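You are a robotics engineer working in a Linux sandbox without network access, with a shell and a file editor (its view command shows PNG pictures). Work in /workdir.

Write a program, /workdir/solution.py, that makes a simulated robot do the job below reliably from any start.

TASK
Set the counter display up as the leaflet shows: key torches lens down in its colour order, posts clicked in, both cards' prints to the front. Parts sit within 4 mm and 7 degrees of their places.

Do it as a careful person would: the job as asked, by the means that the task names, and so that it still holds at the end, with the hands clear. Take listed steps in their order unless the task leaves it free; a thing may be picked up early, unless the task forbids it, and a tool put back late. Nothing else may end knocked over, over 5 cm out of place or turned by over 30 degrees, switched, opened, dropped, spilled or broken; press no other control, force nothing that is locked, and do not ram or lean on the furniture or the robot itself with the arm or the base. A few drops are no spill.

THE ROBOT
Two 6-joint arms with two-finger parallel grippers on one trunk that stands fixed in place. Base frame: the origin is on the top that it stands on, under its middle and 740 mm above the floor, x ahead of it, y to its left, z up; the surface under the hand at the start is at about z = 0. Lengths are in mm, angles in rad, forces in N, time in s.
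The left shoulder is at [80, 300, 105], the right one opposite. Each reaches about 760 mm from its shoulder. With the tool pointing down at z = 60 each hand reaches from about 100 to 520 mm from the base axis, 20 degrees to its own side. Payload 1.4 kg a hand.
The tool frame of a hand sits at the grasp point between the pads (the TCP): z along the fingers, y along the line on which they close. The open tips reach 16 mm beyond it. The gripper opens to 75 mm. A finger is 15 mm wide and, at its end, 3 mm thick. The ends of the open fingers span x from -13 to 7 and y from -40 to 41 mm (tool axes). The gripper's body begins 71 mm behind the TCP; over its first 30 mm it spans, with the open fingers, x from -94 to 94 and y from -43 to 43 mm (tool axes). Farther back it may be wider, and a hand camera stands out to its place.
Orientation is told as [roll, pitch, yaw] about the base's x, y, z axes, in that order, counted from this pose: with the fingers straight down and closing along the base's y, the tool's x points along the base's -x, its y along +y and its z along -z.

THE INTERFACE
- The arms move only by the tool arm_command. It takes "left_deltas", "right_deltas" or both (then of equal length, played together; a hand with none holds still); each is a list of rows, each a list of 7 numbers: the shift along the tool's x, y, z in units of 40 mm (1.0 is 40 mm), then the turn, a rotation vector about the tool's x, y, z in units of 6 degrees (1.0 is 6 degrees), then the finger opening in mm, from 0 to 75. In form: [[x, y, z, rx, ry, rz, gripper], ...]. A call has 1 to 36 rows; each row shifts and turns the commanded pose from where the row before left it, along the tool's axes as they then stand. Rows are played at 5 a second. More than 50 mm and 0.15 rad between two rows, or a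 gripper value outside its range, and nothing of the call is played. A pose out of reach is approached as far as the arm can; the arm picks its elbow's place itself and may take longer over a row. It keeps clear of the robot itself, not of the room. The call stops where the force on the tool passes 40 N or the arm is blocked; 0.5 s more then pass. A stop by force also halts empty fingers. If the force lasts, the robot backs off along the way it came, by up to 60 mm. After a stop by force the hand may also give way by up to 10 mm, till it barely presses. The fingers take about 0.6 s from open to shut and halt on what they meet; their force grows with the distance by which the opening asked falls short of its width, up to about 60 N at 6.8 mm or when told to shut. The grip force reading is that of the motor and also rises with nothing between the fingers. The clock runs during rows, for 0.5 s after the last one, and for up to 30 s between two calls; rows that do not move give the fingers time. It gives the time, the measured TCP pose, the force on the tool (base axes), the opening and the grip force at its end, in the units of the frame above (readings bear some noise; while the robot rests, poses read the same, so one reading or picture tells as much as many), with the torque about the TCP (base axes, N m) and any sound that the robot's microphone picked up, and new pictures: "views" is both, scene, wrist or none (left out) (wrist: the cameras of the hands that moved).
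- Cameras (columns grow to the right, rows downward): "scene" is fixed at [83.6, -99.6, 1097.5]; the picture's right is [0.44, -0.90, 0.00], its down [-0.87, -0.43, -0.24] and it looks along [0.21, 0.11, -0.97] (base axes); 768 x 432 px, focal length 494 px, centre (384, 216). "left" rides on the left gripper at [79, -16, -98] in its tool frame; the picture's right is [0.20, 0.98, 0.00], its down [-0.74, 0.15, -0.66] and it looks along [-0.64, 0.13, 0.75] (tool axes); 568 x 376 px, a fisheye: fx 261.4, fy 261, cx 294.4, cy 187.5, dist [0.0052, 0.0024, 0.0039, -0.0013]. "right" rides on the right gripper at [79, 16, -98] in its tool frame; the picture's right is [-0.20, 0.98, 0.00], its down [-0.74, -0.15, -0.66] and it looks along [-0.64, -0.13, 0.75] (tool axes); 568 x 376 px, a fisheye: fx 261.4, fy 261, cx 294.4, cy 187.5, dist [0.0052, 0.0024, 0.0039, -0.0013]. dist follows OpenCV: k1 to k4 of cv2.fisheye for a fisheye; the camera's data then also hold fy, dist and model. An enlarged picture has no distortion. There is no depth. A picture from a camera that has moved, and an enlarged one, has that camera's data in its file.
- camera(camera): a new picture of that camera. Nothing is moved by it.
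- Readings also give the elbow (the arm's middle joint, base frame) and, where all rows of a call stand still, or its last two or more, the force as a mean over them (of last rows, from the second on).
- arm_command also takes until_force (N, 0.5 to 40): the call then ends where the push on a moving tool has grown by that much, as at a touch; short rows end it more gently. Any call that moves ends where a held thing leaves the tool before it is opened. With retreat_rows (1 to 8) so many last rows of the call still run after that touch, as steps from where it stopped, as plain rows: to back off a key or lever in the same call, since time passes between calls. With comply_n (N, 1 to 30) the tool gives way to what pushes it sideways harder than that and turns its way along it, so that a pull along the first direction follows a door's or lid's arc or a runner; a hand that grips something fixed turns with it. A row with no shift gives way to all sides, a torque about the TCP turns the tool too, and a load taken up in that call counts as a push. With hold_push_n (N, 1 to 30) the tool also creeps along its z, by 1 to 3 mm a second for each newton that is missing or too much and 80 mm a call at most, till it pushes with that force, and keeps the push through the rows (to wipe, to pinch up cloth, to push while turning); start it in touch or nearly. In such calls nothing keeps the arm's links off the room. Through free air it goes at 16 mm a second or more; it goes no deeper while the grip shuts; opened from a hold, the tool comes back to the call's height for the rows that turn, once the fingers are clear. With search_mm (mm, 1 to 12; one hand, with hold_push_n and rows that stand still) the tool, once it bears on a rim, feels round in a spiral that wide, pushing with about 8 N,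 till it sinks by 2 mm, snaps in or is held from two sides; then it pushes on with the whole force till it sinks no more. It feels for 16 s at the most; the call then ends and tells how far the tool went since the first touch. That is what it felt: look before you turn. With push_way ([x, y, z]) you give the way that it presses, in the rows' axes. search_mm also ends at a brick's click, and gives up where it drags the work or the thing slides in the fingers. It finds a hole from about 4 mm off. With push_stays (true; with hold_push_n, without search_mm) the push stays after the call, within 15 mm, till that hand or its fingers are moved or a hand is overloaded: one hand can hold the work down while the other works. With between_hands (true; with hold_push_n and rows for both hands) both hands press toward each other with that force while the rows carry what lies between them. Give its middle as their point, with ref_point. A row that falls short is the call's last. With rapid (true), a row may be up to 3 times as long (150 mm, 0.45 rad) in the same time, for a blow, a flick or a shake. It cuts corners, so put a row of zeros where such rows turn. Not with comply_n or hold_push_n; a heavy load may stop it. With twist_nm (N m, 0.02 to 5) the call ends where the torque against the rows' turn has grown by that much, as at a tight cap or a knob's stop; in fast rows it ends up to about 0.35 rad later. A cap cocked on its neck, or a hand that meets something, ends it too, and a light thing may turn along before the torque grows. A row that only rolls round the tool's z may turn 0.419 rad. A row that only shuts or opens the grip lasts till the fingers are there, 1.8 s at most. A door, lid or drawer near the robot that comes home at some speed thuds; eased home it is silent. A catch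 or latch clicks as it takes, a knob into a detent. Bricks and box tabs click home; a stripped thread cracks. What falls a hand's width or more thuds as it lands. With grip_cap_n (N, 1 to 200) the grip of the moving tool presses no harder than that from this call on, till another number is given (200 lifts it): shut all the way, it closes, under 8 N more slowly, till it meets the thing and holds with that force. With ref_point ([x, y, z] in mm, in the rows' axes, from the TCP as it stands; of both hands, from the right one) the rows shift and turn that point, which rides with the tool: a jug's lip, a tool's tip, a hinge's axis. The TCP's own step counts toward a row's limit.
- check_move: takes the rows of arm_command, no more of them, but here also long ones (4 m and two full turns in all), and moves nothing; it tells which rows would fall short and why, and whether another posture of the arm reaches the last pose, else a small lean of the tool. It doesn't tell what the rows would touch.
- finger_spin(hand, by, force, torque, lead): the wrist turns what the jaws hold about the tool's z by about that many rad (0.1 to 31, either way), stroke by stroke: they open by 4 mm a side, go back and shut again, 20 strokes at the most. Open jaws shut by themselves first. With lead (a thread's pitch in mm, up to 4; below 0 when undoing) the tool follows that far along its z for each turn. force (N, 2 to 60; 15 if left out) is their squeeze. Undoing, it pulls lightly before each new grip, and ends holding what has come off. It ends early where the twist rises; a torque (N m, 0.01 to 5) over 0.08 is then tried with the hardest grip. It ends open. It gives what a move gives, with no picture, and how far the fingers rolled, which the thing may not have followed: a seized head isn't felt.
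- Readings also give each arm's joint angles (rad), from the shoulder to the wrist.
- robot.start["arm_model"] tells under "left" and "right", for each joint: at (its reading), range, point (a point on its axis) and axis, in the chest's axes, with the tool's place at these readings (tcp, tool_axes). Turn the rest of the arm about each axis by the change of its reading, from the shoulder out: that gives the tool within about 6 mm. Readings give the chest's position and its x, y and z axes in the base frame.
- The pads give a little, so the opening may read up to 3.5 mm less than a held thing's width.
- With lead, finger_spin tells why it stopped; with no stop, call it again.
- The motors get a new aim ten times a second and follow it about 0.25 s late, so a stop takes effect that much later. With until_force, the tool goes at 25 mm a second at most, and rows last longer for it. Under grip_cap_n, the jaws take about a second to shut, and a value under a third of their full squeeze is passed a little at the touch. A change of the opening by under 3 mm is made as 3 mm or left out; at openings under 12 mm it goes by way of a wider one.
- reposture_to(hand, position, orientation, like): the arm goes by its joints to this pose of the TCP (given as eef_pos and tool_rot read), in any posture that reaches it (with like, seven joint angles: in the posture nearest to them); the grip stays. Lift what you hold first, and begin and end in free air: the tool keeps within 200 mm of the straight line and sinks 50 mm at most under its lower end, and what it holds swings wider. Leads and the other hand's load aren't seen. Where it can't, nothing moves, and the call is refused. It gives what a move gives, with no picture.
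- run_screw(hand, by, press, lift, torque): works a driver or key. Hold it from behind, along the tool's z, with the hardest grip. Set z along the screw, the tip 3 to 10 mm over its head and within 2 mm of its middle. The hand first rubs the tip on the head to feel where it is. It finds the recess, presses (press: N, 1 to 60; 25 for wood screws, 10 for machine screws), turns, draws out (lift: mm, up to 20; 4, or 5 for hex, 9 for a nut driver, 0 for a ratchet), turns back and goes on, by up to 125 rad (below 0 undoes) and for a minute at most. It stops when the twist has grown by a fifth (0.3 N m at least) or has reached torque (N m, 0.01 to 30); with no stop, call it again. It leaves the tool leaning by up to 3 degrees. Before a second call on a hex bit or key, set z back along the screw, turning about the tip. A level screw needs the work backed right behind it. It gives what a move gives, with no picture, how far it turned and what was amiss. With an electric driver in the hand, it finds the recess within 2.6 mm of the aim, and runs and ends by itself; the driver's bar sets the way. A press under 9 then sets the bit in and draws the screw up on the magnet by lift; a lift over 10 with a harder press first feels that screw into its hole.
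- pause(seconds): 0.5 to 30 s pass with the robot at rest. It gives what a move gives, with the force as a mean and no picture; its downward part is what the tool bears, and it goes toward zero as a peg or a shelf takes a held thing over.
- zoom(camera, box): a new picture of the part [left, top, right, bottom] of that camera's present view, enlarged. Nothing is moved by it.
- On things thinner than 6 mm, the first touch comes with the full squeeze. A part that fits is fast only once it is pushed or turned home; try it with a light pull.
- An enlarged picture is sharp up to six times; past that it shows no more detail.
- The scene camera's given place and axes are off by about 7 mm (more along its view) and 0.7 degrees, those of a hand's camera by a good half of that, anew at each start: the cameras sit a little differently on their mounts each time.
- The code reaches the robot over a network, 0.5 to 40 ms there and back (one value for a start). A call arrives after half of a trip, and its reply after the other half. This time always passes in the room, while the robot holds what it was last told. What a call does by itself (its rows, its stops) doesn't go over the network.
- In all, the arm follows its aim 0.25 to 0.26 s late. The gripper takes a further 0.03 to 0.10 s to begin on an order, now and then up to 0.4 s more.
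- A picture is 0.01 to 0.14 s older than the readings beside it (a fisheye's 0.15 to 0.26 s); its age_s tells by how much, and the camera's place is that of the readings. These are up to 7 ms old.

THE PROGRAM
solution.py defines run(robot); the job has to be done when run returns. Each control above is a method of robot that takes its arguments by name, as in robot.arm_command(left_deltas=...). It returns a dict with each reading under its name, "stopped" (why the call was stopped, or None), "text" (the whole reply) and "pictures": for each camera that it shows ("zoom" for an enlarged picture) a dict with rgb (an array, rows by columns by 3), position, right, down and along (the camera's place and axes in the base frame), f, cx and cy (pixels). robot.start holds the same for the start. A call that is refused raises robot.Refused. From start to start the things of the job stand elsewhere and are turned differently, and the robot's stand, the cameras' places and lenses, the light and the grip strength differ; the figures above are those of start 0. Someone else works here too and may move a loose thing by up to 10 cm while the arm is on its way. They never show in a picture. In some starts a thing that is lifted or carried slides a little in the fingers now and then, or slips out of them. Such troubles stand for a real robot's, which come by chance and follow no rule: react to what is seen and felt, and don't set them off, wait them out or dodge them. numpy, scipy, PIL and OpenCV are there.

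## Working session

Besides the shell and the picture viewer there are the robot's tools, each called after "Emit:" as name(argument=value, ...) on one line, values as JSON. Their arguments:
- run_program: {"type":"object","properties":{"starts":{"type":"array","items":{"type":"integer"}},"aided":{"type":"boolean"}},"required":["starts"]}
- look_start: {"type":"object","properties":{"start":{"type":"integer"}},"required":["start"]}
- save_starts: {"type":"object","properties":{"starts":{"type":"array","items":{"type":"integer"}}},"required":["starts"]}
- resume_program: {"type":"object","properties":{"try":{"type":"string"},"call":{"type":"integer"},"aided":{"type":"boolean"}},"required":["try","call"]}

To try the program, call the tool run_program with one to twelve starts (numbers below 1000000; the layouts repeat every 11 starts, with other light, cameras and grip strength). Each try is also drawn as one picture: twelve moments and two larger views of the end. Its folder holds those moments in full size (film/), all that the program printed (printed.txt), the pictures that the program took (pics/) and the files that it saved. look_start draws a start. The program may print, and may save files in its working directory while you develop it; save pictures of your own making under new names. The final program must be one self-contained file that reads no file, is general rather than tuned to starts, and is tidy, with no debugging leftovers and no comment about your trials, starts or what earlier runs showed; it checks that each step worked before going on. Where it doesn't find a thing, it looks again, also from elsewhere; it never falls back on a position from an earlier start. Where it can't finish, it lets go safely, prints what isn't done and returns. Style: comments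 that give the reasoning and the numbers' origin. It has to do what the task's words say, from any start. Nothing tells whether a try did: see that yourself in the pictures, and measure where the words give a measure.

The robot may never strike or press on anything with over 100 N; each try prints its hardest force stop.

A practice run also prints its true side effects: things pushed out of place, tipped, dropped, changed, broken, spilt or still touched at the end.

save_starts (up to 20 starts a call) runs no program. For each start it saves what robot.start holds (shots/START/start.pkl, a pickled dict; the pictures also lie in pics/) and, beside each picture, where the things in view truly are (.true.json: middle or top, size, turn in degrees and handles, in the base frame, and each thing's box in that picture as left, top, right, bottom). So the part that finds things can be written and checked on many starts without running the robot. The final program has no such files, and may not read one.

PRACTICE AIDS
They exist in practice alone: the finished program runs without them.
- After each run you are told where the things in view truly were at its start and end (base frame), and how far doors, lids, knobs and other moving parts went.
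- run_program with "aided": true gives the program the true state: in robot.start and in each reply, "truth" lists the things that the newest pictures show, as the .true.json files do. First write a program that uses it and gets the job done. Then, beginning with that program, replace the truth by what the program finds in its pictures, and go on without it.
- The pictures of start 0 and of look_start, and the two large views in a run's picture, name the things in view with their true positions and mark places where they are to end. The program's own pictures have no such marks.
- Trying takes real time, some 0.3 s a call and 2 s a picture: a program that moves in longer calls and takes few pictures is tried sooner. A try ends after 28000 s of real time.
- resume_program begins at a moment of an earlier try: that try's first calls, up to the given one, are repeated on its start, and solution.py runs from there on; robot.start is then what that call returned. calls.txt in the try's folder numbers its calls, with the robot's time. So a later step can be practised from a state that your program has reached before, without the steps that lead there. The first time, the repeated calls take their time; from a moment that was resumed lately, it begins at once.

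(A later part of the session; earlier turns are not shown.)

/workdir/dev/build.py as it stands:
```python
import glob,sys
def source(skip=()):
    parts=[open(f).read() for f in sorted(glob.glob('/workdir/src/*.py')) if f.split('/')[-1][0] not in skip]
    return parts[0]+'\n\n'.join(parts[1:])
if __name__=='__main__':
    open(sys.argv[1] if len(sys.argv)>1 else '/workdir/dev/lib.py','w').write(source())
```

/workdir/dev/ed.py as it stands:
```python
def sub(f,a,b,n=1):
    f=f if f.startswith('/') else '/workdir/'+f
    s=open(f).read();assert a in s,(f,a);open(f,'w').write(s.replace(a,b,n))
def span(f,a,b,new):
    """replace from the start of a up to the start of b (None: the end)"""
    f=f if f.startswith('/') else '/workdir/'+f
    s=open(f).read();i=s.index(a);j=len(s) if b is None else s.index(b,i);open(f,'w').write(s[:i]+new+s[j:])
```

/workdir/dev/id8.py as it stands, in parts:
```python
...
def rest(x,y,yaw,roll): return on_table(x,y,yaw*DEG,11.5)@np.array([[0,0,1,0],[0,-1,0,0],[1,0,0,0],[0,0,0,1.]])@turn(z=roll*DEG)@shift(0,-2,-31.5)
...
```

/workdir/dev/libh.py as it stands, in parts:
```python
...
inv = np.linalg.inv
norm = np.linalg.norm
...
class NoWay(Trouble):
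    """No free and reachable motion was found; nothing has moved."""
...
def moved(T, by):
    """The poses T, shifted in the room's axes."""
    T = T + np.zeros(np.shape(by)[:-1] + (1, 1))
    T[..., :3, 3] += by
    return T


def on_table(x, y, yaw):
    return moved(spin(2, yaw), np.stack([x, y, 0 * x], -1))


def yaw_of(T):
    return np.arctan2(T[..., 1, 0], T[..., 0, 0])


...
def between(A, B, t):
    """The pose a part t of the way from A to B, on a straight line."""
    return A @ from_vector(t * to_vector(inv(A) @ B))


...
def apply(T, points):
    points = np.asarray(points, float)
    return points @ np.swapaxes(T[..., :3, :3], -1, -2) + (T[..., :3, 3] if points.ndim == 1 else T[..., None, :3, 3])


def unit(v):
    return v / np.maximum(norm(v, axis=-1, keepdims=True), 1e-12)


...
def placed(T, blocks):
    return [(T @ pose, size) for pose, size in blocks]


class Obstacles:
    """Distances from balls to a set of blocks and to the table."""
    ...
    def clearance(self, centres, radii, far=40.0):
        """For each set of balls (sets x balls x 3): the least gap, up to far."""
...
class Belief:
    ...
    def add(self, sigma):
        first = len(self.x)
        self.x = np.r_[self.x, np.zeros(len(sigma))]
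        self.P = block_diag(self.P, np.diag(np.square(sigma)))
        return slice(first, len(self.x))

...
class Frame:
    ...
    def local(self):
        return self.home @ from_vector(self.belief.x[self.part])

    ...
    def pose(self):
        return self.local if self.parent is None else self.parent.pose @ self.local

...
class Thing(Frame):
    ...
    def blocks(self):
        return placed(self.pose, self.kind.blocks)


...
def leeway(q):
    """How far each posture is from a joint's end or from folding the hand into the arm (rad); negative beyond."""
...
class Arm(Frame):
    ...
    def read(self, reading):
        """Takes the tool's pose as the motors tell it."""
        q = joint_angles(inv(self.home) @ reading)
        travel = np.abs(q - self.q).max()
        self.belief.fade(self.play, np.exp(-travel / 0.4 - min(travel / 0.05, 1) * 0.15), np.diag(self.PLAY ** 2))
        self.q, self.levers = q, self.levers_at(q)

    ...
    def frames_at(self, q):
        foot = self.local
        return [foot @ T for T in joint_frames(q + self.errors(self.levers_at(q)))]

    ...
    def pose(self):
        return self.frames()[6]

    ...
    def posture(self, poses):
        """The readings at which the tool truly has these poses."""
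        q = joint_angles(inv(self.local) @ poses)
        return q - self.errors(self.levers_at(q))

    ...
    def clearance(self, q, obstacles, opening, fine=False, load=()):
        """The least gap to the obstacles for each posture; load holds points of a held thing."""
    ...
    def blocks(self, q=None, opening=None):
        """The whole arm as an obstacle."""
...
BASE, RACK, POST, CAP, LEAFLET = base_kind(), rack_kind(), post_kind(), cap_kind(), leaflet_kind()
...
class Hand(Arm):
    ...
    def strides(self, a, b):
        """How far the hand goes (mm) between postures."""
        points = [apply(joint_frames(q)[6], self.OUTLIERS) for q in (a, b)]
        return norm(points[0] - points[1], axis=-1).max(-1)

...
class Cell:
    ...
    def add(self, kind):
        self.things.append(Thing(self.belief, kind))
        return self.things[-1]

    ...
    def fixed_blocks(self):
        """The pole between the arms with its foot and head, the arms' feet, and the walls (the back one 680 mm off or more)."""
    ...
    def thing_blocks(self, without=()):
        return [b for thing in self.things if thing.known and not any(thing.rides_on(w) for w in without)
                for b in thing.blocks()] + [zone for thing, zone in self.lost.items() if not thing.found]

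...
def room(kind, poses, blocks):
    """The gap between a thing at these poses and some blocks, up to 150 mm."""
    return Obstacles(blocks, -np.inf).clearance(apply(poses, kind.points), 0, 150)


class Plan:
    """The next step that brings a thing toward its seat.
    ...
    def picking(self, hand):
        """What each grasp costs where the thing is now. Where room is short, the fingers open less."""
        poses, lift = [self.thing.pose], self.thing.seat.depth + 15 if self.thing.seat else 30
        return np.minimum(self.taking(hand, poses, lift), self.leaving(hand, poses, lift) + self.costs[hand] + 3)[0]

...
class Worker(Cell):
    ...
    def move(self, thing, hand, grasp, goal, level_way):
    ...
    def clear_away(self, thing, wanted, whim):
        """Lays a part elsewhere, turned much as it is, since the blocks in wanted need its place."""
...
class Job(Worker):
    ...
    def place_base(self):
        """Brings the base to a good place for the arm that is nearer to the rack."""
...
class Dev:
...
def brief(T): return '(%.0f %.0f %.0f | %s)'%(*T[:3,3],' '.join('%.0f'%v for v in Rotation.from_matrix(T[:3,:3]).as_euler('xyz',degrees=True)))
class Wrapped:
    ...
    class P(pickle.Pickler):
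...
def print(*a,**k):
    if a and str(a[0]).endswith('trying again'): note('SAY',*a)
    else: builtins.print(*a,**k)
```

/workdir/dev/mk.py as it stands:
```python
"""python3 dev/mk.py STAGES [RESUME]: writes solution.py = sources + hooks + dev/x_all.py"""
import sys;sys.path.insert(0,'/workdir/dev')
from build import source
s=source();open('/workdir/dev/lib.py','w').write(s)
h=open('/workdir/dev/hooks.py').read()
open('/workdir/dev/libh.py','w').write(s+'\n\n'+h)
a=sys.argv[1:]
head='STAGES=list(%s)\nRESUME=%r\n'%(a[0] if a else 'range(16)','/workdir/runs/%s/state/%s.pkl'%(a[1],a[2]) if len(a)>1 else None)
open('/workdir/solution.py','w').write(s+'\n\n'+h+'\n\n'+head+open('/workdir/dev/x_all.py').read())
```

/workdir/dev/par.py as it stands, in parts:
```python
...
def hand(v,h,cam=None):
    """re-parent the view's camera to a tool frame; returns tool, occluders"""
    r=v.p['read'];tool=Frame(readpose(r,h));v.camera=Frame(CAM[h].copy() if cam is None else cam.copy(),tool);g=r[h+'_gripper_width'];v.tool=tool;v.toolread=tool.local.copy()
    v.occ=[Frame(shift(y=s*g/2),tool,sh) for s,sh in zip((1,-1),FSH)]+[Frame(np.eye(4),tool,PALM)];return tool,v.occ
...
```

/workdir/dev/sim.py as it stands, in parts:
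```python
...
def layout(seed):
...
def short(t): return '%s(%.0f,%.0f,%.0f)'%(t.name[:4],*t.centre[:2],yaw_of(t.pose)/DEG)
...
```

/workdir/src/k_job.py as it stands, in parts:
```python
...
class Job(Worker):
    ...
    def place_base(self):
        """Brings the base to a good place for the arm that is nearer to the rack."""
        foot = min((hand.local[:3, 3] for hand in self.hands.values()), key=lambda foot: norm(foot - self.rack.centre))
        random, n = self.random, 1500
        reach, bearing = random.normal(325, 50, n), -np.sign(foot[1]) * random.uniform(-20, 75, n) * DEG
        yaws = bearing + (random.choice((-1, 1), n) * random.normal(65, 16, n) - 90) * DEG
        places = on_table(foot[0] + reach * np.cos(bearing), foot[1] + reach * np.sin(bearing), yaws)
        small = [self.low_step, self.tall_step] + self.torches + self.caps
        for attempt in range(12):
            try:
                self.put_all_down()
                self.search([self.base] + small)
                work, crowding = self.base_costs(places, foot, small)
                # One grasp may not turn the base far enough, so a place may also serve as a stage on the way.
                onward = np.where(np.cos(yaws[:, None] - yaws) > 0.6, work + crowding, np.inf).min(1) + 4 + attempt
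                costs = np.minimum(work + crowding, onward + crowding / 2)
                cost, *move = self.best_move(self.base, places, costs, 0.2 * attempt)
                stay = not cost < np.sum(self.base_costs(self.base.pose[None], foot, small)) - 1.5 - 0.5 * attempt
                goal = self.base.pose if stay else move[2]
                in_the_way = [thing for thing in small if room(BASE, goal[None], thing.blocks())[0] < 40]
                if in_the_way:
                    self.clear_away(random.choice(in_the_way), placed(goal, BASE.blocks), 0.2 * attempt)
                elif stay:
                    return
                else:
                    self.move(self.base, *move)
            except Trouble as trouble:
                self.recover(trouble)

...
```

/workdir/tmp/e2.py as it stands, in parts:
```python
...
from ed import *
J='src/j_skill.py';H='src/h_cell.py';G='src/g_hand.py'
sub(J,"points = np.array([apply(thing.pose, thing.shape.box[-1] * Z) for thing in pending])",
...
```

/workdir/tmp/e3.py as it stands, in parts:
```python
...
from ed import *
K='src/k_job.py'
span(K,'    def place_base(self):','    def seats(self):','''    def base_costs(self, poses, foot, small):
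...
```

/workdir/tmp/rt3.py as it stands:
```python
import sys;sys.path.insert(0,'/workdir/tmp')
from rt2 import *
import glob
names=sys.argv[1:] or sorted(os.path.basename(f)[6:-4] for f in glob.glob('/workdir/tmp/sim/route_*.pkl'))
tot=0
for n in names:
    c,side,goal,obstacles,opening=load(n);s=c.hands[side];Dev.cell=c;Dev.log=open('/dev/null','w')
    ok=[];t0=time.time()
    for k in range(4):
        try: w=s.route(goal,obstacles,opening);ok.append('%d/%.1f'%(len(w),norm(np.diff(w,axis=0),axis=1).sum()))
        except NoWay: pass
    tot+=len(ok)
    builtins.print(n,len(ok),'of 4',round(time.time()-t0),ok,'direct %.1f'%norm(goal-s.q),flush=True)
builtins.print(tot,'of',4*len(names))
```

```bash
cd /workdir && cat > tmp/rt4.py <<'E'
import sys;sys.path.insert(0,'/workdir/tmp')
from rt2 import *
import glob
def route(self, goal, obstacles, opening, margin=18.0):
        ends, load = np.array([self.q, goal]), self.load()
        at_ends = self.clearance(ends, obstacles, opening, load=load)
        def spare(q):
            needed = np.min([0.8 * min(gap, 1.25 * gap) - 1 + 0.2 * self.strides(q, end) for gap, end in zip(at_ends, ends)], 0)
            return np.minimum(self.clearance(q, obstacles, opening, load=load) - np.minimum(needed, margin),
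                              leeway(q) - min(leeway(ends).min() - 0.01, 0.03))
        def leg(a, b):
            return np.linspace(a, b, 3 + int(np.abs(b - a) @ (500, 500, 400, 250, 200, 100) / 20))
        if spare(leg(*ends)).min() > 0:
            return ends
        random, tools = self.cell.random, self.frames_at(ends)[6]
        raised = [moved(T, way * d) for T in tools for way in (Z, -T[:3, 2]) for d in (15, 35, 60, 100, 150)]
        raised = self.posture(np.array(raised))
        # drawn back
        back=np.array([[e[0],*(e[1:3]+k*(self.rest[1:3]-e[1:3])),*e[3:]] for e in ends for k in (0.3,0.6,1)])
        for count in (40, 100, 250):
            along = np.clip(random.uniform(-0.3, 1.3, (6 * count, 1)), 0, 1)
            if count==40 or MODE==0: a,b=ends
            else:
                A=np.vstack([ends,raised,back]);A=A[leeway(A)>0.0];A=A[spare(A)>0]
                a,b=random.choice(A,(2,6*count))
            nodes = a + along * (b - a) + random.normal(size=(6 * count, 6)) * random.uniform(0.05 if MODE<2 else 0.02, 0.6 if MODE<2 else 0.4, (6 * count, 1))
            nodes = np.vstack([raised, back, nodes])
            nodes = nodes[leeway(nodes) > 0.02]
            nodes = np.vstack([ends, nodes[spare(nodes) > 0][:count]])
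            lengths = norm((nodes[:, None] - nodes) * (1, 1, 1, 0.7, 0.7, 0.4), axis=2) + 0.05
            if MODE==3: lengths=lengths**1.5
            clear = set()
            for it in range(4 * count):
                total, before = dijkstra(lengths, indices=0, return_predecessors=True)
                if not np.isfinite(total[1]):
                    break
                way = [1]
                while way[0]:
                    way.insert(0, before[way[0]])
                for a, b in zip(way, way[1:]):
                    if (a, b) not in clear and spare(leg(nodes[a], nodes[b])).min() <= 0:
                        lengths[a, b] = lengths[b, a] = np.inf
                        break
                    clear.add((a, b))
                else:
                    return nodes[way]
            why.append('%d:%d:%d/%d'%(count,it,sum(a==0 for a,b in clear),sum(b==1 for a,b in clear)))
        raise NoWay(f"no free way for the {self.side} arm")
MODE=int(sys.argv[1])
names=sys.argv[2:] or ['11_2','45_1','58_1','61_1','61_2','61_3','61_4']
tot=0
for n in names:
    c,side,goal,obstacles,opening=load(n);s=c.hands[side];Dev.cell=c;Dev.log=open('/dev/null','w')
    ok=[];t0=time.time();why=[]
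    for k in range(4):
        try: w=route(s,goal,obstacles,opening);ok.append('%d/%.1f'%(len(w),norm(np.diff(w,axis=0),axis=1).sum()))
        except NoWay: pass
    tot+=len(ok)
    builtins.print(MODE,n,len(ok),'of 4',round(time.time()-t0),ok,why[-3:],flush=True)
builtins.print(MODE,tot,'of',4*len(names))
E
(python3 tmp/rt4.py 1 > tmp/o1 & python3 tmp/rt4.py 3 > tmp/o3; wait); cat tmp/o1 tmp/o3
```

```text
1 11_2 3 of 4 35 ['4/1.5', '5/1.4', '4/1.9'] ['40:159:16/0', '100:399:22/0', '250:999:50/0']
1 45_1 3 of 4 12 ['4/2.0', '5/2.0', '4/1.9'] ['100:399:27/0', '250:999:61/0', '40:159:13/0']
1 58_1 4 of 4 13 ['4/2.2', '4/2.2', '4/2.3', '4/2.1'] ['40:159:11/0', '40:159:12/0', '100:399:27/0']
1 61_1 0 of 4 12 [] ['40:41:40/0', '100:101:100/0', '250:255:249/0']
1 61_2 0 of 4 12 [] ['40:41:0/0', '100:101:0/0', '250:251:0/0']
1 61_3 3 of 4 14 ['4/2.8', '4/2.1', '4/4.5'] ['40:77:37/0', '100:177:89/0', '250:619:234/0']
1 61_4 1 of 4 26 ['5/2.3'] ['40:70:38/0', '100:130:94/0', '250:388:236/0']
1 14 of 28
3 11_2 4 of 4 12 ['9/1.7', '8/1.9', '7/1.8', '8/1.7'] ['40:159:9/0', '40:159:6/0', '40:159:8/0']
3 45_1 4 of 4 4 ['7/2.1', '5/2.0', '5/2.5', '7/2.4'] ['40:159:7/0', '40:159:8/0', '40:159:9/0']
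3 58_1 4 of 4 5 ['5/2.2', '8/2.4', '7/2.2', '7/2.5'] ['40:159:9/0', '40:159:4/0', '40:159:6/0']
3 61_1 0 of 4 11 [] ['40:41:17/0', '100:101:42/0', '250:268:73/0']
3 61_2 0 of 4 15 [] ['40:41:0/0', '100:200:1/0', '250:251:0/0']
3 61_3 0 of 4 27 [] ['40:76:18/0', '100:101:32/0', '250:333:62/0']
3 61_4 1 of 4 32 ['6/3.0'] ['40:86:21/0', '100:102:29/0', '250:756:61/0']
3 13 of 28
```

```bash
cd /workdir && cat src/c_arm.py | sed -n 95,203p; cat > tmp/rt5.py <<'E'
import sys;sys.path.insert(0,'/workdir/tmp')
from rt2 import *
for n in ['61_1','61_2','61_3','61_4']:
    c,side,goal,obstacles,opening=load(n);s=c.hands[side];Dev.cell=c
    ends=np.array([s.q,goal]);builtins.print(n,side,s.held,s.clearance(ends,obstacles,opening,load=s.load()).round(1),leeway(ends).round(2),ends.round(2),[brief(T) for T in s.frames_at(ends)[6]],brief(c.base.pose),opening)
E
python3 tmp/rt5.py; grep -n "SAY\|PLAN" tmp/sim/61.log | cut -c1-200 | sed -n 1,200p | tail -40
```

```text
        self.camera = self.lens = self.held = None
        self.cached = (None, None)

    def read(self, reading):
        """Takes the tool's pose as the motors tell it."""
        q = joint_angles(inv(self.home) @ reading)
        travel = np.abs(q - self.q).max()
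        self.belief.fade(self.play, np.exp(-travel / 0.4 - min(travel / 0.05, 1) * 0.15), np.diag(self.PLAY ** 2))
        self.q, self.levers = q, self.levers_at(q)

    def doubt(self, P, times):
        """Widens a covariance by what a false fit may have done to the calibration: some 2 mm at the hand."""
        P[self.part, self.part] += np.diag((times * spread(1, 1, 0.05, 0.05)) ** 2)
        P[self.zeros, self.zeros] += np.diag((times * np.array([0.1, 0.15, 0.15, 0.3, 0.3, 0.3]) * DEG) ** 2)

    @staticmethod
    def levers_at(q):
        frames = joint_frames(q)
        weight = apply(frames[6], (-44, 0, -100))
        return np.stack([np.cross(T[..., :3, joint[1]], T[..., :3, 3] - weight)[..., 2]
                         for T, joint in zip(frames, JOINTS)], -1) / 1000

    def errors(self, levers):
        x = self.belief.x
        return x[self.zeros] + x[self.play] + (self.SAG + x[self.sag]) * levers

    def frames_at(self, q):
        foot = self.local
        return [foot @ T for T in joint_frames(q + self.errors(self.levers_at(q)))]

    def frames(self):
        q = self.q + self.errors(self.levers)
        key = q.tobytes() + self.belief.x[self.part].tobytes()
        if key != self.cached[0]:
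            self.cached = (key, self.local @ np.array(joint_frames(q)))
        return self.cached[1]

    @property
    def pose(self):
        return self.frames()[6]

    def twists(self):
        A = np.zeros((6, len(self.belief.x)))
        A[:, self.part] = twist_map(self.local)
        joints = np.array([twist_map(T)[:, 3 + joint[1]] for T, joint in zip(self.frames(), JOINTS)]).T
        A[:, self.zeros] = A[:, self.play] = joints
        A[:, self.sag] = joints * self.levers
        return A

    def posture(self, poses):
        """The readings at which the tool truly has these poses."""
        q = joint_angles(inv(self.local) @ poses)
        return q - self.errors(self.levers_at(q))

    def reading(self, q):
        return self.home @ joint_frames(q)[6]

    def hand_balls(self, opening, fine=False, load=()):
        """Centres (in the tool's frame, for each opening) and radii of balls round the hand and its load."""
        finger, eye = self.FINE if fine else self.COARSE, apply(self.camera.local, (0, 0, -10))
        balls = [(*p, 0) for p in np.vstack([finger, finger * [1, -1, 1]])]
        balls += [(*p, 3) for p in box((-94, -60, -28, 5), (-45, 0, 45), [-62])]
        balls += [(*p, 23) for p in box((-76, -44, -13), (-27, 0, 27), [-83])] + [(-44, 0, -125, 39), (*eye, 24)]
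        balls += [(*(eye * t + np.array([-15, 0, -120]) * (1 - t)), 16) for t in (0.25, 0.5, 0.75)]
        balls = np.array(balls + [(*p, 0) for p in load], float)
        sides = np.r_[np.repeat([0.5, -0.5], len(finger)), np.zeros(len(balls) - 2 * len(finger))]
        return balls[:, :3] + np.multiply.outer(opening, sides)[..., None] * Y, balls[:, 3]

    def hand_clearance(self, tools, obstacles, opening, fine=False):
        centres, radii = self.hand_balls(opening, fine)
        return obstacles.clearance(apply(tools, centres), radii)

    @staticmethod
    def link_centres(frames):
        return np.concatenate([apply(frames[k], np.array(balls)[:, :3]) for k, balls in LINK_BALLS.items()], 1)

    def clearance(self, q, obstacles, opening, fine=False, load=()):
        """The least gap to the obstacles for each posture; load holds points of a held thing."""
        frames = self.frames_at(q)
        centres, radii = self.hand_balls(opening, fine, load)
        gaps = np.minimum(obstacles.clearance(apply(frames[6], centres), radii),
                          obstacles.clearance(self.link_centres(frames), np.concatenate(list(LINK_BALLS.values()))[:, 3]))
        # The robot judges the way round itself by its readings.
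        near = frames[6][:, 0, 3] < 260
        if near.any():
            centres = np.broadcast_to(centres, (len(q), *centres.shape[-2:]))[near]
            gaps[near] = np.minimum(gaps[near], self.shoulders.clearance(apply(self.reading(q[near]), centres), radii))
        return gaps

    def hand_blocks(self, opening):
        """The hand as an obstacle, in the tool's frame. A finger's wedge is a stack of thin blocks."""
        blocks = [block(*PALM), block((-78, -10), (-34, 34), (-166, -100), 34)]
        levels = (TIP, 9, 2, -5, -12, -20, -28, -36, -48, -62)
        for end, root in zip(levels, levels[1:]):
            points = finger_points((end, root), 100) + [0, opening / 2, 0]
            xs, ys, zs = np.array([points.min(0), points.max(0)]).T
            blocks += [block(xs, side * ys, zs) for side in (1, -1)]
        eye = self.camera.local
        return blocks + placed(eye, [block((-14, 14), (-14, 14), (-26, 3))]) + [
            block((-15, eye[0, 3]), sorted((eye[1, 3] * 1.5, -eye[1, 3] / 2)), (-128, -102))]

    def blocks(self, q=None, opening=None):
        """The whole arm as an obstacle."""
        frames = self.frames() if q is None else self.frames_at(q)
        blocks = placed(frames[6], self.hand_blocks(self.opening if opening is None else opening))
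        for k, balls in LINK_BALLS.items():
            blocks += placed(frames[k], [block((x - r, x + r), (y - r, y + r), (z - 0.8 * r, z + 0.8 * r), r)
                                         for x, y, z, r in balls])
        return blocks
61_1 right None [37.6  8.4] [0.28 0.37] [[-0.   -0.65  1.8   1.25  0.    0.  ]
 [ 1.2  -0.38  2.28  0.19  0.22  1.69]] ['(244 -296 259 | -179 41 -176)', '(199 60 202 | -121 -1 -4)'] (170 37 0 | 0 0 -87) 39.0
61_2 right None [11.8 37.6] [0.21 0.28] [[ 1.46  0.52  1.2   1.32 -0.45 -1.45]
 [ 0.   -0.65  1.8   1.25  0.    0.  ]] ['(130 106 114 | 180 25 -177)', '(244 -296 259 | -179 41 -176)'] (170 37 0 | 0 0 -87) 31.3
61_3 right <libh.Thing object at 0x7fd826c34d60> [-2.5  8.4] [0.42 0.47] [[0.6  0.37 1.56 1.11 0.15 1.11]
 [1.43 0.25 1.62 1.07 0.01 0.13]] ['(368 -98 77 | 180 10 -78)', '(107 32 104 | 180 10 -87)'] (170 37 0 | 0 0 -87) 2.3
61_4 right <libh.Thing object at 0x7fd826c359c0> [-2.5  8.4] [0.42 0.47] [[0.6  0.37 1.56 1.11 0.15 1.11]
 [1.43 0.25 1.62 1.07 0.01 0.13]] ['(368 -98 77 | 180 10 -78)', '(107 32 104 | 180 10 -87)'] (170 37 0 | 0 0 -87) 2.3
132:[0 c0 16s] PLAN purple torch left hand over cost 4.3 at (129 467 45 | 101 75 109) 
145:[0 c0 16s] PLAN purple torch right set in cost 0.0 at (344 -23 163 | 59 44 -29) 
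164:[0 c0 18s] PLAN green torch left take cost 9.9 at (235 364 13 | 101 -75 48) (8 2 6 | 165 90 0)
171:[0 c0 18s] PLAN green torch left hand over cost 7.0 at (235 363 45 | 101 -75 49) 
176:[0 c0 22s] SAY no free way for the right arm; trying again
177:[0 c0 22s] PLAN green torch left hand over cost 7.8 at (242 107 173 | -27 -59 88) 
186:[0 c0 23s] PLAN green torch right set in cost 0.4 at (330 -25 174 | -48 -32 77) 
210:[0 c0 35s] PLAN yellow torch left take cost 16.6 at (437 656 13 | 101 75 68) (-13 -1 31 | -90 0 -81)
220:[0 c0 45s] PLAN yellow torch left lay down cost 12.5 at (438 655 43 | 100 75 67) 
228:[0 c0 46s] PLAN yellow torch left take cost 5.5 at (397 348 13 | 101 75 56) (-7 2 3 | 0 66 -15)
235:[0 c0 46s] PLAN yellow torch left hand over cost 4.4 at (397 349 46 | 101 74 56) 
244:[0 c0 47s] PLAN yellow torch right set in cost 0.0 at (248 41 179 | 51 27 -28) 
268:[0 c0 48s] PLAN green torch left take cost 6.7 at (325 603 13 | 101 -75 102) (8 2 5 | 0 78 -165)
278:[0 c0 48s] PLAN green torch left hand over cost 6.1 at (325 602 44 | 101 -74 103) 
288:[0 c0 53s] PLAN green torch right set in cost 0.0 at (315 84 196 | -65 -58 107) 
312:[0 c0 57s] PLAN red torch left take cost 7.1 at (446 435 13 | 101 75 66) (-7 2 3 | 0 66 -15)
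319:[0 c0 58s] PLAN red torch left hand over cost 5.0 at (445 435 46 | 101 75 65) 
322:[0 c0 63s] SAY no free way for the right arm; trying again
323:[0 c0 63s] PLAN red torch left hand over cost 4.8 at (445 435 46 | 101 75 65) 
335:[0 c0 64s] PLAN red torch right set in cost 0.4 at (266 9 186 | 42 62 -41) 
350:[0 c0 66s] PLAN purple torch left take cost 8.4 at (381 571 13 | 101 -75 37) (8 2 11 | 180 -78 -165)
361:[0 c0 66s] PLAN purple torch left hand over cost 7.2 at (381 571 44 | 101 -75 38) 
370:[0 c0 67s] PLAN purple torch right set in cost 0.2 at (328 77 174 | -43 -57 84) 
394:[0 c0 73s] PLAN red torch left take cost 11.8 at (227 618 13 | 101 75 125) (-8 2 5 | 0 78 -15)
401:[0 c0 73s] PLAN red torch left hand over cost 14.9 at (228 617 46 | 101 75 125) 
410:[0 c0 75s] PLAN red torch right set in cost 0.0 at (145 50 135 | -21 36 -114) 
434:[0 c0 76s] PLAN post left take cost 0.5 at (348 1 6 | 0 0 -78) (-5 0 144 | 180 24 180)
444:[0 c0 77s] PLAN post left set in cost 0.5 at (348 2 40 | 0 0 -78) 
473:[0 c0 78s] PLAN post right take cost 0.1 at (391 -194 6 | 0 0 -78) (0 -5 144 | 180 24 -90)
480:[0 c0 78s] PLAN post right set in cost 0.0 at (388 -194 41 | -0 -0 -78) 
504:[0 c0 118s] PLAN header card right take cost 0.2 at (420 -85 6 | 0 0 -78) (6 0 62 | 180 30 0)
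514:[0 c0 118s] PLAN header card right set in cost 0.0 at (420 -85 37 | 0 0 -78) 
538:[0 c0 119s] PLAN cap left take cost 3.8 at (135 581 0 | 0 0 91) (-6 0 18 | 180 30 180)
545:[0 c0 119s] PLAN cap left set in cost 0.3 at (135 581 32 | -0 -0 91) 
569:[0 c0 119s] PLAN cap left take cost 3.5 at (235 698 0 | 0 0 73) (-6 0 18 | 180 30 180)
576:[0 c0 119s] PLAN cap left set in cost 0.0 at (235 698 33 | -0 -0 73) 
600:[0 c0 150s] PLAN price card right take cost 1.0 at (369 -96 6 | 0 0 -78) (2 0 43 | 180 10 0)
610:[0 c0 151s] PLAN price card right set in cost 0.3 at (368 -97 33 | -0 -0 -78) 
613:[0 c0 165s] SAY no free way for the right arm; trying again
614:[0 c0 165s] PLAN price card right set in cost 0.5 at (368 -97 33 | -0 -0 -78) 
```

```bash
cd /workdir && head -30 tmp/sim/61.log | cut -c1-180; echo; head -30 tmp/sim/50.log | cut -c1-180; grep -n "BASE = " -B12 -A22 src/d_parts.py
```

```text
[0 c0 4s] > clear_away low step
[0 c0 5s] > move low step right
[0 c0 5s] > take right low step
[0 c0 5s] > grip right low step
[0 c0 5s]     glide right (193 151 52 | 180 12 -161) miss [-0.3  1.2  1.8] 0.5 F [0, 0, 0] open 43.0
[0 c0 5s]     glide right (190 150 28 | 180 12 -161) miss [0.2 0.3 0.4] 0.2 F [0, 0, 0] open 43.0
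[0 c0 5s]     glide right (190 150 58 | 180 12 -161) miss [ 0.1 -1.3 -0.5] 0.5 F [0, 0, 0] open 33.3
[0 c0 5s] STATE 0
[0 c0 5s] > lay_down right
[0 c0 6s]     glide right (295 -305 34 | -180 12 -149) miss [-0.5 -0.1 -1.4] 0.4 F [0, 0, 0] open 33.3
[0 c0 6s]     glide right (295 -305 25 | -180 12 -149) miss [-0.2  0.2 -0.6] 0.2 F [0, 0, 0] open 33.3
[0 c0 6s] > let_go right
[0 c0 6s]     glide right (295 -305 25 | 180 12 -149) miss [-0.4  0.   0.6] 0.1 F [0, 0, 0] open 33.3
[0 c0 6s]     glide right (301 -301 75 | 180 12 -149) miss [-0.8  0.2  1.9] 0.3 F [0, 0, 0] open 42.3
[0 c0 6s] STATE 0
[0 c0 8s] > move base left
[0 c0 8s] > park right
[0 c0 8s] > grip left base
[0 c0 9s]     glide left (376 217 52 | -180 8 -108) miss [-0.8 -0.6 -1.1] 0.2 F [0, 0, 0] open 26.8
[0 c0 9s]     glide left (374 212 28 | -180 8 -108) miss [-0.2  0.2 -0.5] 0.1 F [0, 0, 0] open 26.8
[0 c0 9s]     glide left (165 38 25 | 180 8 93) miss [-0.  -0.1 -1.3] 0.2 F [0, 0, 0] open 8.100000000000001
[0 c0 9s] > let_go left
[0 c0 9s]     glide left (165 38 23 | 180 8 93) miss [-0.1 -0.2  0. ] 0.1 F [0, 0, 0] open 8.100000000000001
[0 c0 9s]     glide left (166 28 72 | 180 8 93) miss [-0.7  0.   1.5] 0.2 F [0, 0, 0] open 17.1
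[0 c0 10s] PLAN low step right take cost 0.8 at (285 -283 0 | 0 0 121) (-24 3 28 | 180 12 90)
[0 c0 10s] > take right low step
[0 c0 10s] > grip right low step
[0 c0 10s]     glide right (298 -303 52 | -180 12 -149) miss [-0.  -0.5 -0.4] 0.1 F [0, 0, 0] open 43.0
[0 c0 10s]     glide right (295 -305 28 | -180 12 -149) miss [-0.1  0.1 -0.2] 0.1 F [0, 0, 0] open 43.0
[0 c0 10s]     glide right (295 -305 57 | 180 12 -149) miss [-0.6  0.2  2.4] 0.2 F [0, 0, 0] open 33.3

[0 c0 3s] PLAN low step right take cost 2.4 at (117 -539 0 | 0 0 -159) (21 -2 28 | -180 12 -150)
[0 c0 3s] > take right low step
[0 c0 3s] > grip right low step
[0 c0 3s]     glide right (94 -548 52 | 180 12 51) miss [ 1.2  0.  -0.4] 0.2 F [0, 0, 0] open 43.0
[0 c0 3s]     glide right (96 -545 28 | 180 12 51) miss [ 0.2 -0.  -0.1] 0.1 F [0, 0, 0] open 43.0
[0 c0 3s]     glide right (96 -545 57 | -180 12 51) miss [-0.1  0.5  2.5] 0.3 F [0, 0, 0] open 33.3
[0 c0 3s] STATE 0
[0 c0 4s] PLAN low step right set in cost 1.7 at (117 -539 33 | 0 0 -158) 
[0 c0 4s] > set_in right
[0 c0 4s]     glide right (166 -257 52 | 180 12 -62) miss [ 1.3 -0.2 -0.7] 0.3 F [0, 0, 0] open 33.3
[0 c0 4s] > second_eye right
[0 c0 4s] > lower right
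[0 c0 4s]     glide right (166 -257 48 | 180 12 -62) miss [0.7 0.7 0.3] 0.4 F [0, 0, 0] open 33.3
[0 c0 4s]     glide right (166 -257 45 | 180 12 -62) miss [ 0.2 -0.8 -0.4] 0.4 F [0, 0, 0] open 33.3
[0 c0 4s]     glide right (166 -257 45 | 180 12 -62) miss [-0.4  0.5  0.9] 0.3 F [0, 0, 0] open 33.3
[0 c0 4s]     glide right (166 -257 45 | 180 12 -62) miss [ 0.6 -0.8 -0.4] 0.5 F [0, 0, 0] open 33.3
[0 c0 4s]     glide right (166 -257 45 | 180 12 -62) miss [-0.7  0.7  0.6] 0.4 F [0, 0, 0] open 33.3
[0 c0 4s]     glide right (166 -257 45 | 180 12 -62) miss [ 0.8 -0.7 -0.3] 0.5 F [0, 0, 0] open 33.3
[0 c0 4s]     glide right (166 -257 44 | 180 12 -62) miss [-0.4  0.9  0. ] 0.5 F [0, 0, 0] open 33.3
[0 c0 4s]     glide right (166 -257 44 | 180 12 -62) miss [ 0.4 -0.9  0.1] 0.5 F [0, 0, 0] open 33.3
[0 c0 4s]     glide right (166 -257 44 | 180 12 -62) miss [-0.3  0.9  0.2] 0.5 F [0, 0, 0] open 33.3
[0 c0 4s]     glide right (166 -257 44 | 180 12 -62) miss [ 0.4 -0.9 -0.1] 0.5 F [0, 0, 0] open 33.3
[0 c0 4s]     glide right (166 -257 44 | 180 12 -62) miss [-0.3  1.   0.2] 0.5 F [0, 0, 0] open 33.3
[0 c0 4s]     glide right (166 -257 35 | 180 12 -62) miss [ 0.4 -0.9 -0.8] 0.5 F [0, 0, 0] open 33.3
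[0 c0 4s] < lower True
[0 c0 4s] > let_go right
[0 c0 4s]     glide right (166 -258 35 | 180 12 -62) miss [ 0.2 -0.3 -0. ] 0.1 F [0, 0, 0] open 33.3
[0 c0 4s]     glide right (169 -263 84 | 180 12 -62) miss [ 0.  -0.7  0.8] 0.2 F [0, 0, 0] open 42.3
[0 c0 4s] STATE 0
[0 c0 4s] DONE low step miss 0.0 0.0 
```

```bash
cd /workdir && grep -n "BASE" src/d_parts.py | head; sed -n '/^def tray_grasps/,/^$/p' src/d_parts.py; cat > tmp/s50.py <<'E'
import sys;sys.path.insert(0,'/workdir/dev')
from sim import *
Dev.log=open('/dev/null','w');Dev.t0=time.time()
c=layout(int(sys.argv[1]));P=builtins.print
P([short(t) for t in c.things])
plan=Plan(c,c.base)
for h in c.hands.values():
    pk=plan.picking(h);P(h.side,np.isfinite(pk).sum(),len(pk),np.sort(pk)[:5].round(1))
    for g in np.argsort(pk)[:8]:
        if np.isfinite(pk[g]): P('   ',g,round(pk[g],1),brief(plan.tools[g]),brief(c.base.pose@plan.tools[g]))
bm=c.best_move;lw=c.level_way
def best_move(t,poses,costs,whim):
    P('best_move',t.name,np.isfinite(costs).sum(),np.sort(costs)[:3].round(1));r=bm(t,poses,costs,whim);P('  ->',r[0],r[1] and r[1].side,r[3] is not None and brief(r[3]),n);n[:]=0,0;return r
n=[0,0]
def level_way(*a):
    r=lw(*a);n[r is not None]+=1;return r
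c.best_move=best_move;c.level_way=level_way
bc=c.base_costs
def base_costs(p,f,s):
    r=bc(p,f,s)
    if len(p)==1: P('here',r)
    return r
c.base_costs=base_costs
c.place_base();P(short(c.base))
E
python3 tmp/s50.py 50
```

```text
10:BASE_TOP, RACK_TOP, POST_LENGTH, GROOVE_FOOT, CUP_DEPTH, CAP_DEPTH = 10.0, 6.0, 155.0, 85.0, 15.0, 8.0
113:    solids = [plate(116, 72, 6, BASE_TOP)] + collar(0, -63.2, 40.6, 2, wall(3.7, BASE_TOP, 19.6, 1.5))
114:    blocks = [block((-116, 116), (-72, 72), (0, BASE_TOP), 6), block((-44.3, 44.3), (-68.9, -57.5), (0, 19.6))]
116:        solids += collar(0, y, 96.65, 20.63, wall(3.2, BASE_TOP, 14.7, 1.2))
118:        solids += collar(x, 59.05, 9.2, 7.2, wall(3.6, BASE_TOP, 30, 1.5))
261:BASE, RACK, POST, CAP, LEAFLET = base_kind(), rack_kind(), post_kind(), cap_kind(), leaflet_kind()
['leaf(592,-93,-86)', 'rack(480,-529,-73)', 'base(193,-279,-92)', 'tall(391,-299,-104)', 'low (117,-539,-159)', 'red (295,115,60)', 'yell(382,83,32)', 'gree(185,59,71)', 'purp(451,142,29)', 'red (295,-20,89)', 'yell(455,-79,60)', 'gree(204,142,103)', 'purp(442,-3,67)', 'cap(553,186,-64)', 'cap(183,-16,125)', 'post(426,-441,-73)', 'post(484,-632,-73)', 'head(505,-522,-73)', 'pric(455,-537,-73)']
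left 0 6 [inf inf inf inf inf]
right 4 6 [0.5 0.6 0.8 0.9 inf]
    1 0.5 (-2 -4 28 | 180 8 180) (189 -278 28 | 180 8 88)
    4 0.6 (2 -4 28 | 180 8 0) (189 -281 28 | -180 8 -92)
    3 0.8 (-0 -4 28 | 180 0 0) (189 -279 28 | -180 0 -92)
    0 0.9 (0 -4 28 | 180 0 180) (189 -280 28 | 180 0 88)
best_move base 811 [6.6 7.  7. ]
  -> inf None False [60, 0]
here (array([41.42]), array([1.87]))
base(193,-279,-92)
```

```bash
cd /workdir && cat > tmp/s50b.py <<'E'
exec(open('/workdir/tmp/s50.py').read().split('c.place_base()')[0])
from collections import Counter
why=Counter()
def level_way(hand, thing, tool, goal):
        self=c
        obstacles = Obstacles(self.fixed_blocks() + self.thing_blocks([thing]), -np.inf)
        line = hand.frames_at(np.linspace(*hand.posture(np.array([thing.pose, goal]) @ tool), 25))[6] @ inv(tool)
        line = on_table(line[:, 0, 3], line[:, 1, 3], yaw_of(line))
        outward = np.sin(np.linspace(0, np.pi, 25))[:, None] * unit((line[:, :3, 3] - hand.local[:3, 3]) * (1, 1, 0))
        o=[]
        for bow, height in itertools.product((0, 50), (0, 48, 72)):
            way = moved(line, bow * outward)
            q = hand.posture(moved(way @ tool, height * Z))
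            gaps, ramp = hand.clearance(q, obstacles, 30, load=apply(inv(tool), thing.kind.points)), np.arange(25) / 2 - 1
            d=gaps - np.clip(np.minimum(gaps[0] + ramp, gaps[-1] + ramp[::-1]), 3 + height / 6, 8 + height / 6)
            o.append('%.2f %.0f@%d'%(leeway(q).min(),d.min(),d.argmin()))
        if n[0]%6==0: P(brief(goal),o)
        n[0]+=1
        return None
c.level_way=level_way
c.place_base()
E
python3 tmp/s50b.py 50 | tail -14
```

```text
    0 0.9 (0 -4 28 | 180 0 180) (189 -280 28 | 180 0 88)
best_move base 811 [6.6 7.  7. ]
(318 -223 0 | 0 0 -13) ['0.18 -18@16', '0.21 -13@0', '0.13 -16@0', '0.18 -18@8', '0.21 -13@0', '0.13 -16@0']
(322 -217 0 | 0 0 -6) ['0.17 -18@14', '0.20 -12@0', '0.16 -16@0', '0.17 -18@8', '0.20 -12@0', '0.16 -16@0']
(331 -236 0 | 0 0 -1) ['0.17 -18@13', '0.20 -12@0', '0.16 -16@0', '0.17 -18@7', '0.20 -12@0', '0.16 -16@0']
(323 -227 0 | 0 0 -0) ['0.17 -18@14', '0.20 -12@0', '0.16 -16@0', '0.17 -18@8', '0.20 -12@0', '0.16 -16@0']
(291 -216 0 | 0 0 -1) ['0.17 -15@24', '0.20 -12@0', '0.16 -16@0', '0.17 -18@9', '0.20 -12@0', '0.16 -16@0']
(329 -239 0 | 0 0 -25) ['0.17 -18@13', '0.20 -12@0', '0.16 -16@0', '0.17 -18@8', '0.20 -12@0', '0.16 -16@0']
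(354 -219 0 | 0 0 -21) ['0.18 -18@12', '0.21 -13@0', '0.13 -16@0', '0.18 -18@7', '0.21 -13@0', '0.13 -16@0']
(295 -230 0 | 0 0 7) ['0.18 -18@24', '0.21 -16@10', '0.13 -16@0', '0.18 -18@9', '0.21 -13@0', '0.13 -16@0']
(268 -218 0 | 0 0 -11) ['0.17 -7@12', '0.20 -14@12', '0.16 -16@0', '0.17 -18@11', '0.20 -12@0', '0.16 -16@0']
(325 -192 0 | 0 0 -14) ['0.18 -18@15', '0.21 -13@0', '0.13 -16@0', '0.18 -18@8', '0.21 -13@0', '0.13 -16@0']
  -> inf None False [60, 0]
here (array([41.42]), array([1.87]))
```

```bash
cd /workdir && python3 - <<'E'
import sys;sys.path.insert(0,'dev')
from ed import *
sub('src/k_job.py','''                stay = not cost < np.sum(self.base_costs(self.base.pose[None], foot, small)) - 1.5 - 0.5 * attempt
                goal = self.base.pose if stay else move[2]
                in_the_way = [thing for thing in small if room(BASE, goal[None], thing.blocks())[0] < 40]
                if in_the_way:
                    self.clear_away(random.choice(in_the_way), placed(goal, BASE.blocks), 0.2 * attempt)
''','''                here = np.sum(self.base_costs(self.base.pose[None], foot, small))
                stay = not cost < here - 1.5 - 0.5 * attempt
                goals = [self.base.pose if stay else move[2]]
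                if stay and here > costs.min() + 10 and attempt < 6:
                    # It has to stay in a poor place, so it is hemmed in: the way to the best place is cleared.
                    goals += [between(self.base.pose, places[costs.argmin()], share) for share in (0.33, 0.67, 1)]
                in_the_way = [thing for thing in small if room(BASE, np.array(goals), thing.blocks()).min() < 40]
                if in_the_way:
                    wanted = [block for goal in goals for block in placed(goal, BASE.blocks)]
                    self.clear_away(random.choice(in_the_way), wanted, 0.2 * attempt)
''')
sub('src/k_job.py','wanted = [block for goal in goals for block in placed(goal, BASE.blocks)]','wanted = [b for goal in goals for b in placed(goal, BASE.blocks)]')
span('src/g_hand.py','''        raised = self.posture(np.array(raised))
''','''            clear = set()''','''        raised = self.posture(np.array(raised))
        for count, near in ((40, 0), (100, 1), (250, 1)):
            # The trial postures lie round the straight way, in later rounds also round the ways between the raised ends.
            a, b = random.choice(np.vstack([ends, raised[leeway(raised) > 0]]), (2, 6 * count)) if near else ends
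            along = np.clip(random.uniform(-0.3, 1.3, (6 * count, 1)), 0, 1)
            nodes = a + along * (b - a) + random.normal(size=(6 * count, 6)) * random.uniform(0.05, 0.6, (6 * count, 1))
            nodes = np.vstack([raised, nodes])
            nodes = nodes[leeway(nodes) > 0.02]
            nodes = np.vstack([ends, nodes[spare(nodes) > 0][:count]])
            # Short legs are likelier to be free, so they are favoured where the first round has failed.
            lengths = (norm((nodes[:, None] - nodes) * (1, 1, 1, 0.7, 0.7, 0.4), axis=2) + 0.05) ** (1 + 0.5 * near)
''')
E
sed -i 's/for count, near in ((40, 0), (100, 1), (250, 1)):/for count, hard in ((40, False), (100, True), (250, True)):/; s/(2, 6 \* count)) if near else ends/(2, 6 * count)) if hard else ends/; s/\*\* (1 + 0.5 \* near)/** (1 + 0.5 * hard)/' src/g_hand.py
python3 dev/mk.py >/dev/null; (python3 tmp/rt3.py > tmp/o1 & python3 dev/sim.py 50 > tmp/o3; wait); cat tmp/o1 tmp/o3
```

```text
11_1 4 of 4 3 ['4/2.2', '4/2.1', '3/2.3', '4/2.2'] direct 1.8
11_2 4 of 4 19 ['6/1.8', '6/1.8', '9/2.0', '7/1.7'] direct 1.0
45_1 4 of 4 5 ['6/2.2', '7/2.3', '8/2.3', '9/2.3'] direct 1.5
58_1 4 of 4 4 ['4/2.4', '8/2.4', '8/2.2', '9/2.5'] direct 1.7
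58_2 4 of 4 4 ['9/2.5', '10/2.9', '4/2.5', '5/2.6'] direct 1.9
58_3 4 of 4 4 ['4/2.0', '4/2.1', '8/2.3', '8/2.4'] direct 1.5
5_1 4 of 4 6 ['3/3.8', '7/4.6', '5/4.1', '7/4.1'] direct 3.4
5_2 4 of 4 6 ['7/3.9', '7/4.4', '8/4.4', '6/4.2'] direct 3.4
61_1 0 of 4 17 [] direct 2.4
61_2 3 of 4 9 ['11/3.2', '9/3.0', '6/2.9'] direct 2.5
61_3 4 of 4 12 ['4/2.8', '7/2.2', '7/2.4', '4/2.7'] direct 1.3
61_4 4 of 4 21 ['5/2.3', '7/2.7', '7/2.5', '4/2.4'] direct 1.3
9_1 4 of 4 3 ['5/1.8', '5/1.7', '4/2.0', '6/2.0'] direct 1.3
47 of 52
50 ok 100s leaf(592,-93,-86) base(193,-279,-92) rack(480,-529,-73) low (117,-539,-159) tall(391,-299,-104) cap(553,186,-64) cap(183,-16,125) -> base (323,-223,-6) steps 42 worst 36 [46, 30] 
```

```bash
cd /workdir && python3 dev/mk.py; echo "LIMIT=4200" >> solution.py; python3 -c "import runpy;runpy.run_path('solution.py')" && (nohup python3 dev/sim.py $(seq 63 90) > tmp/sim_a.txt 2>&1 &)
```

```text
(no output)
```

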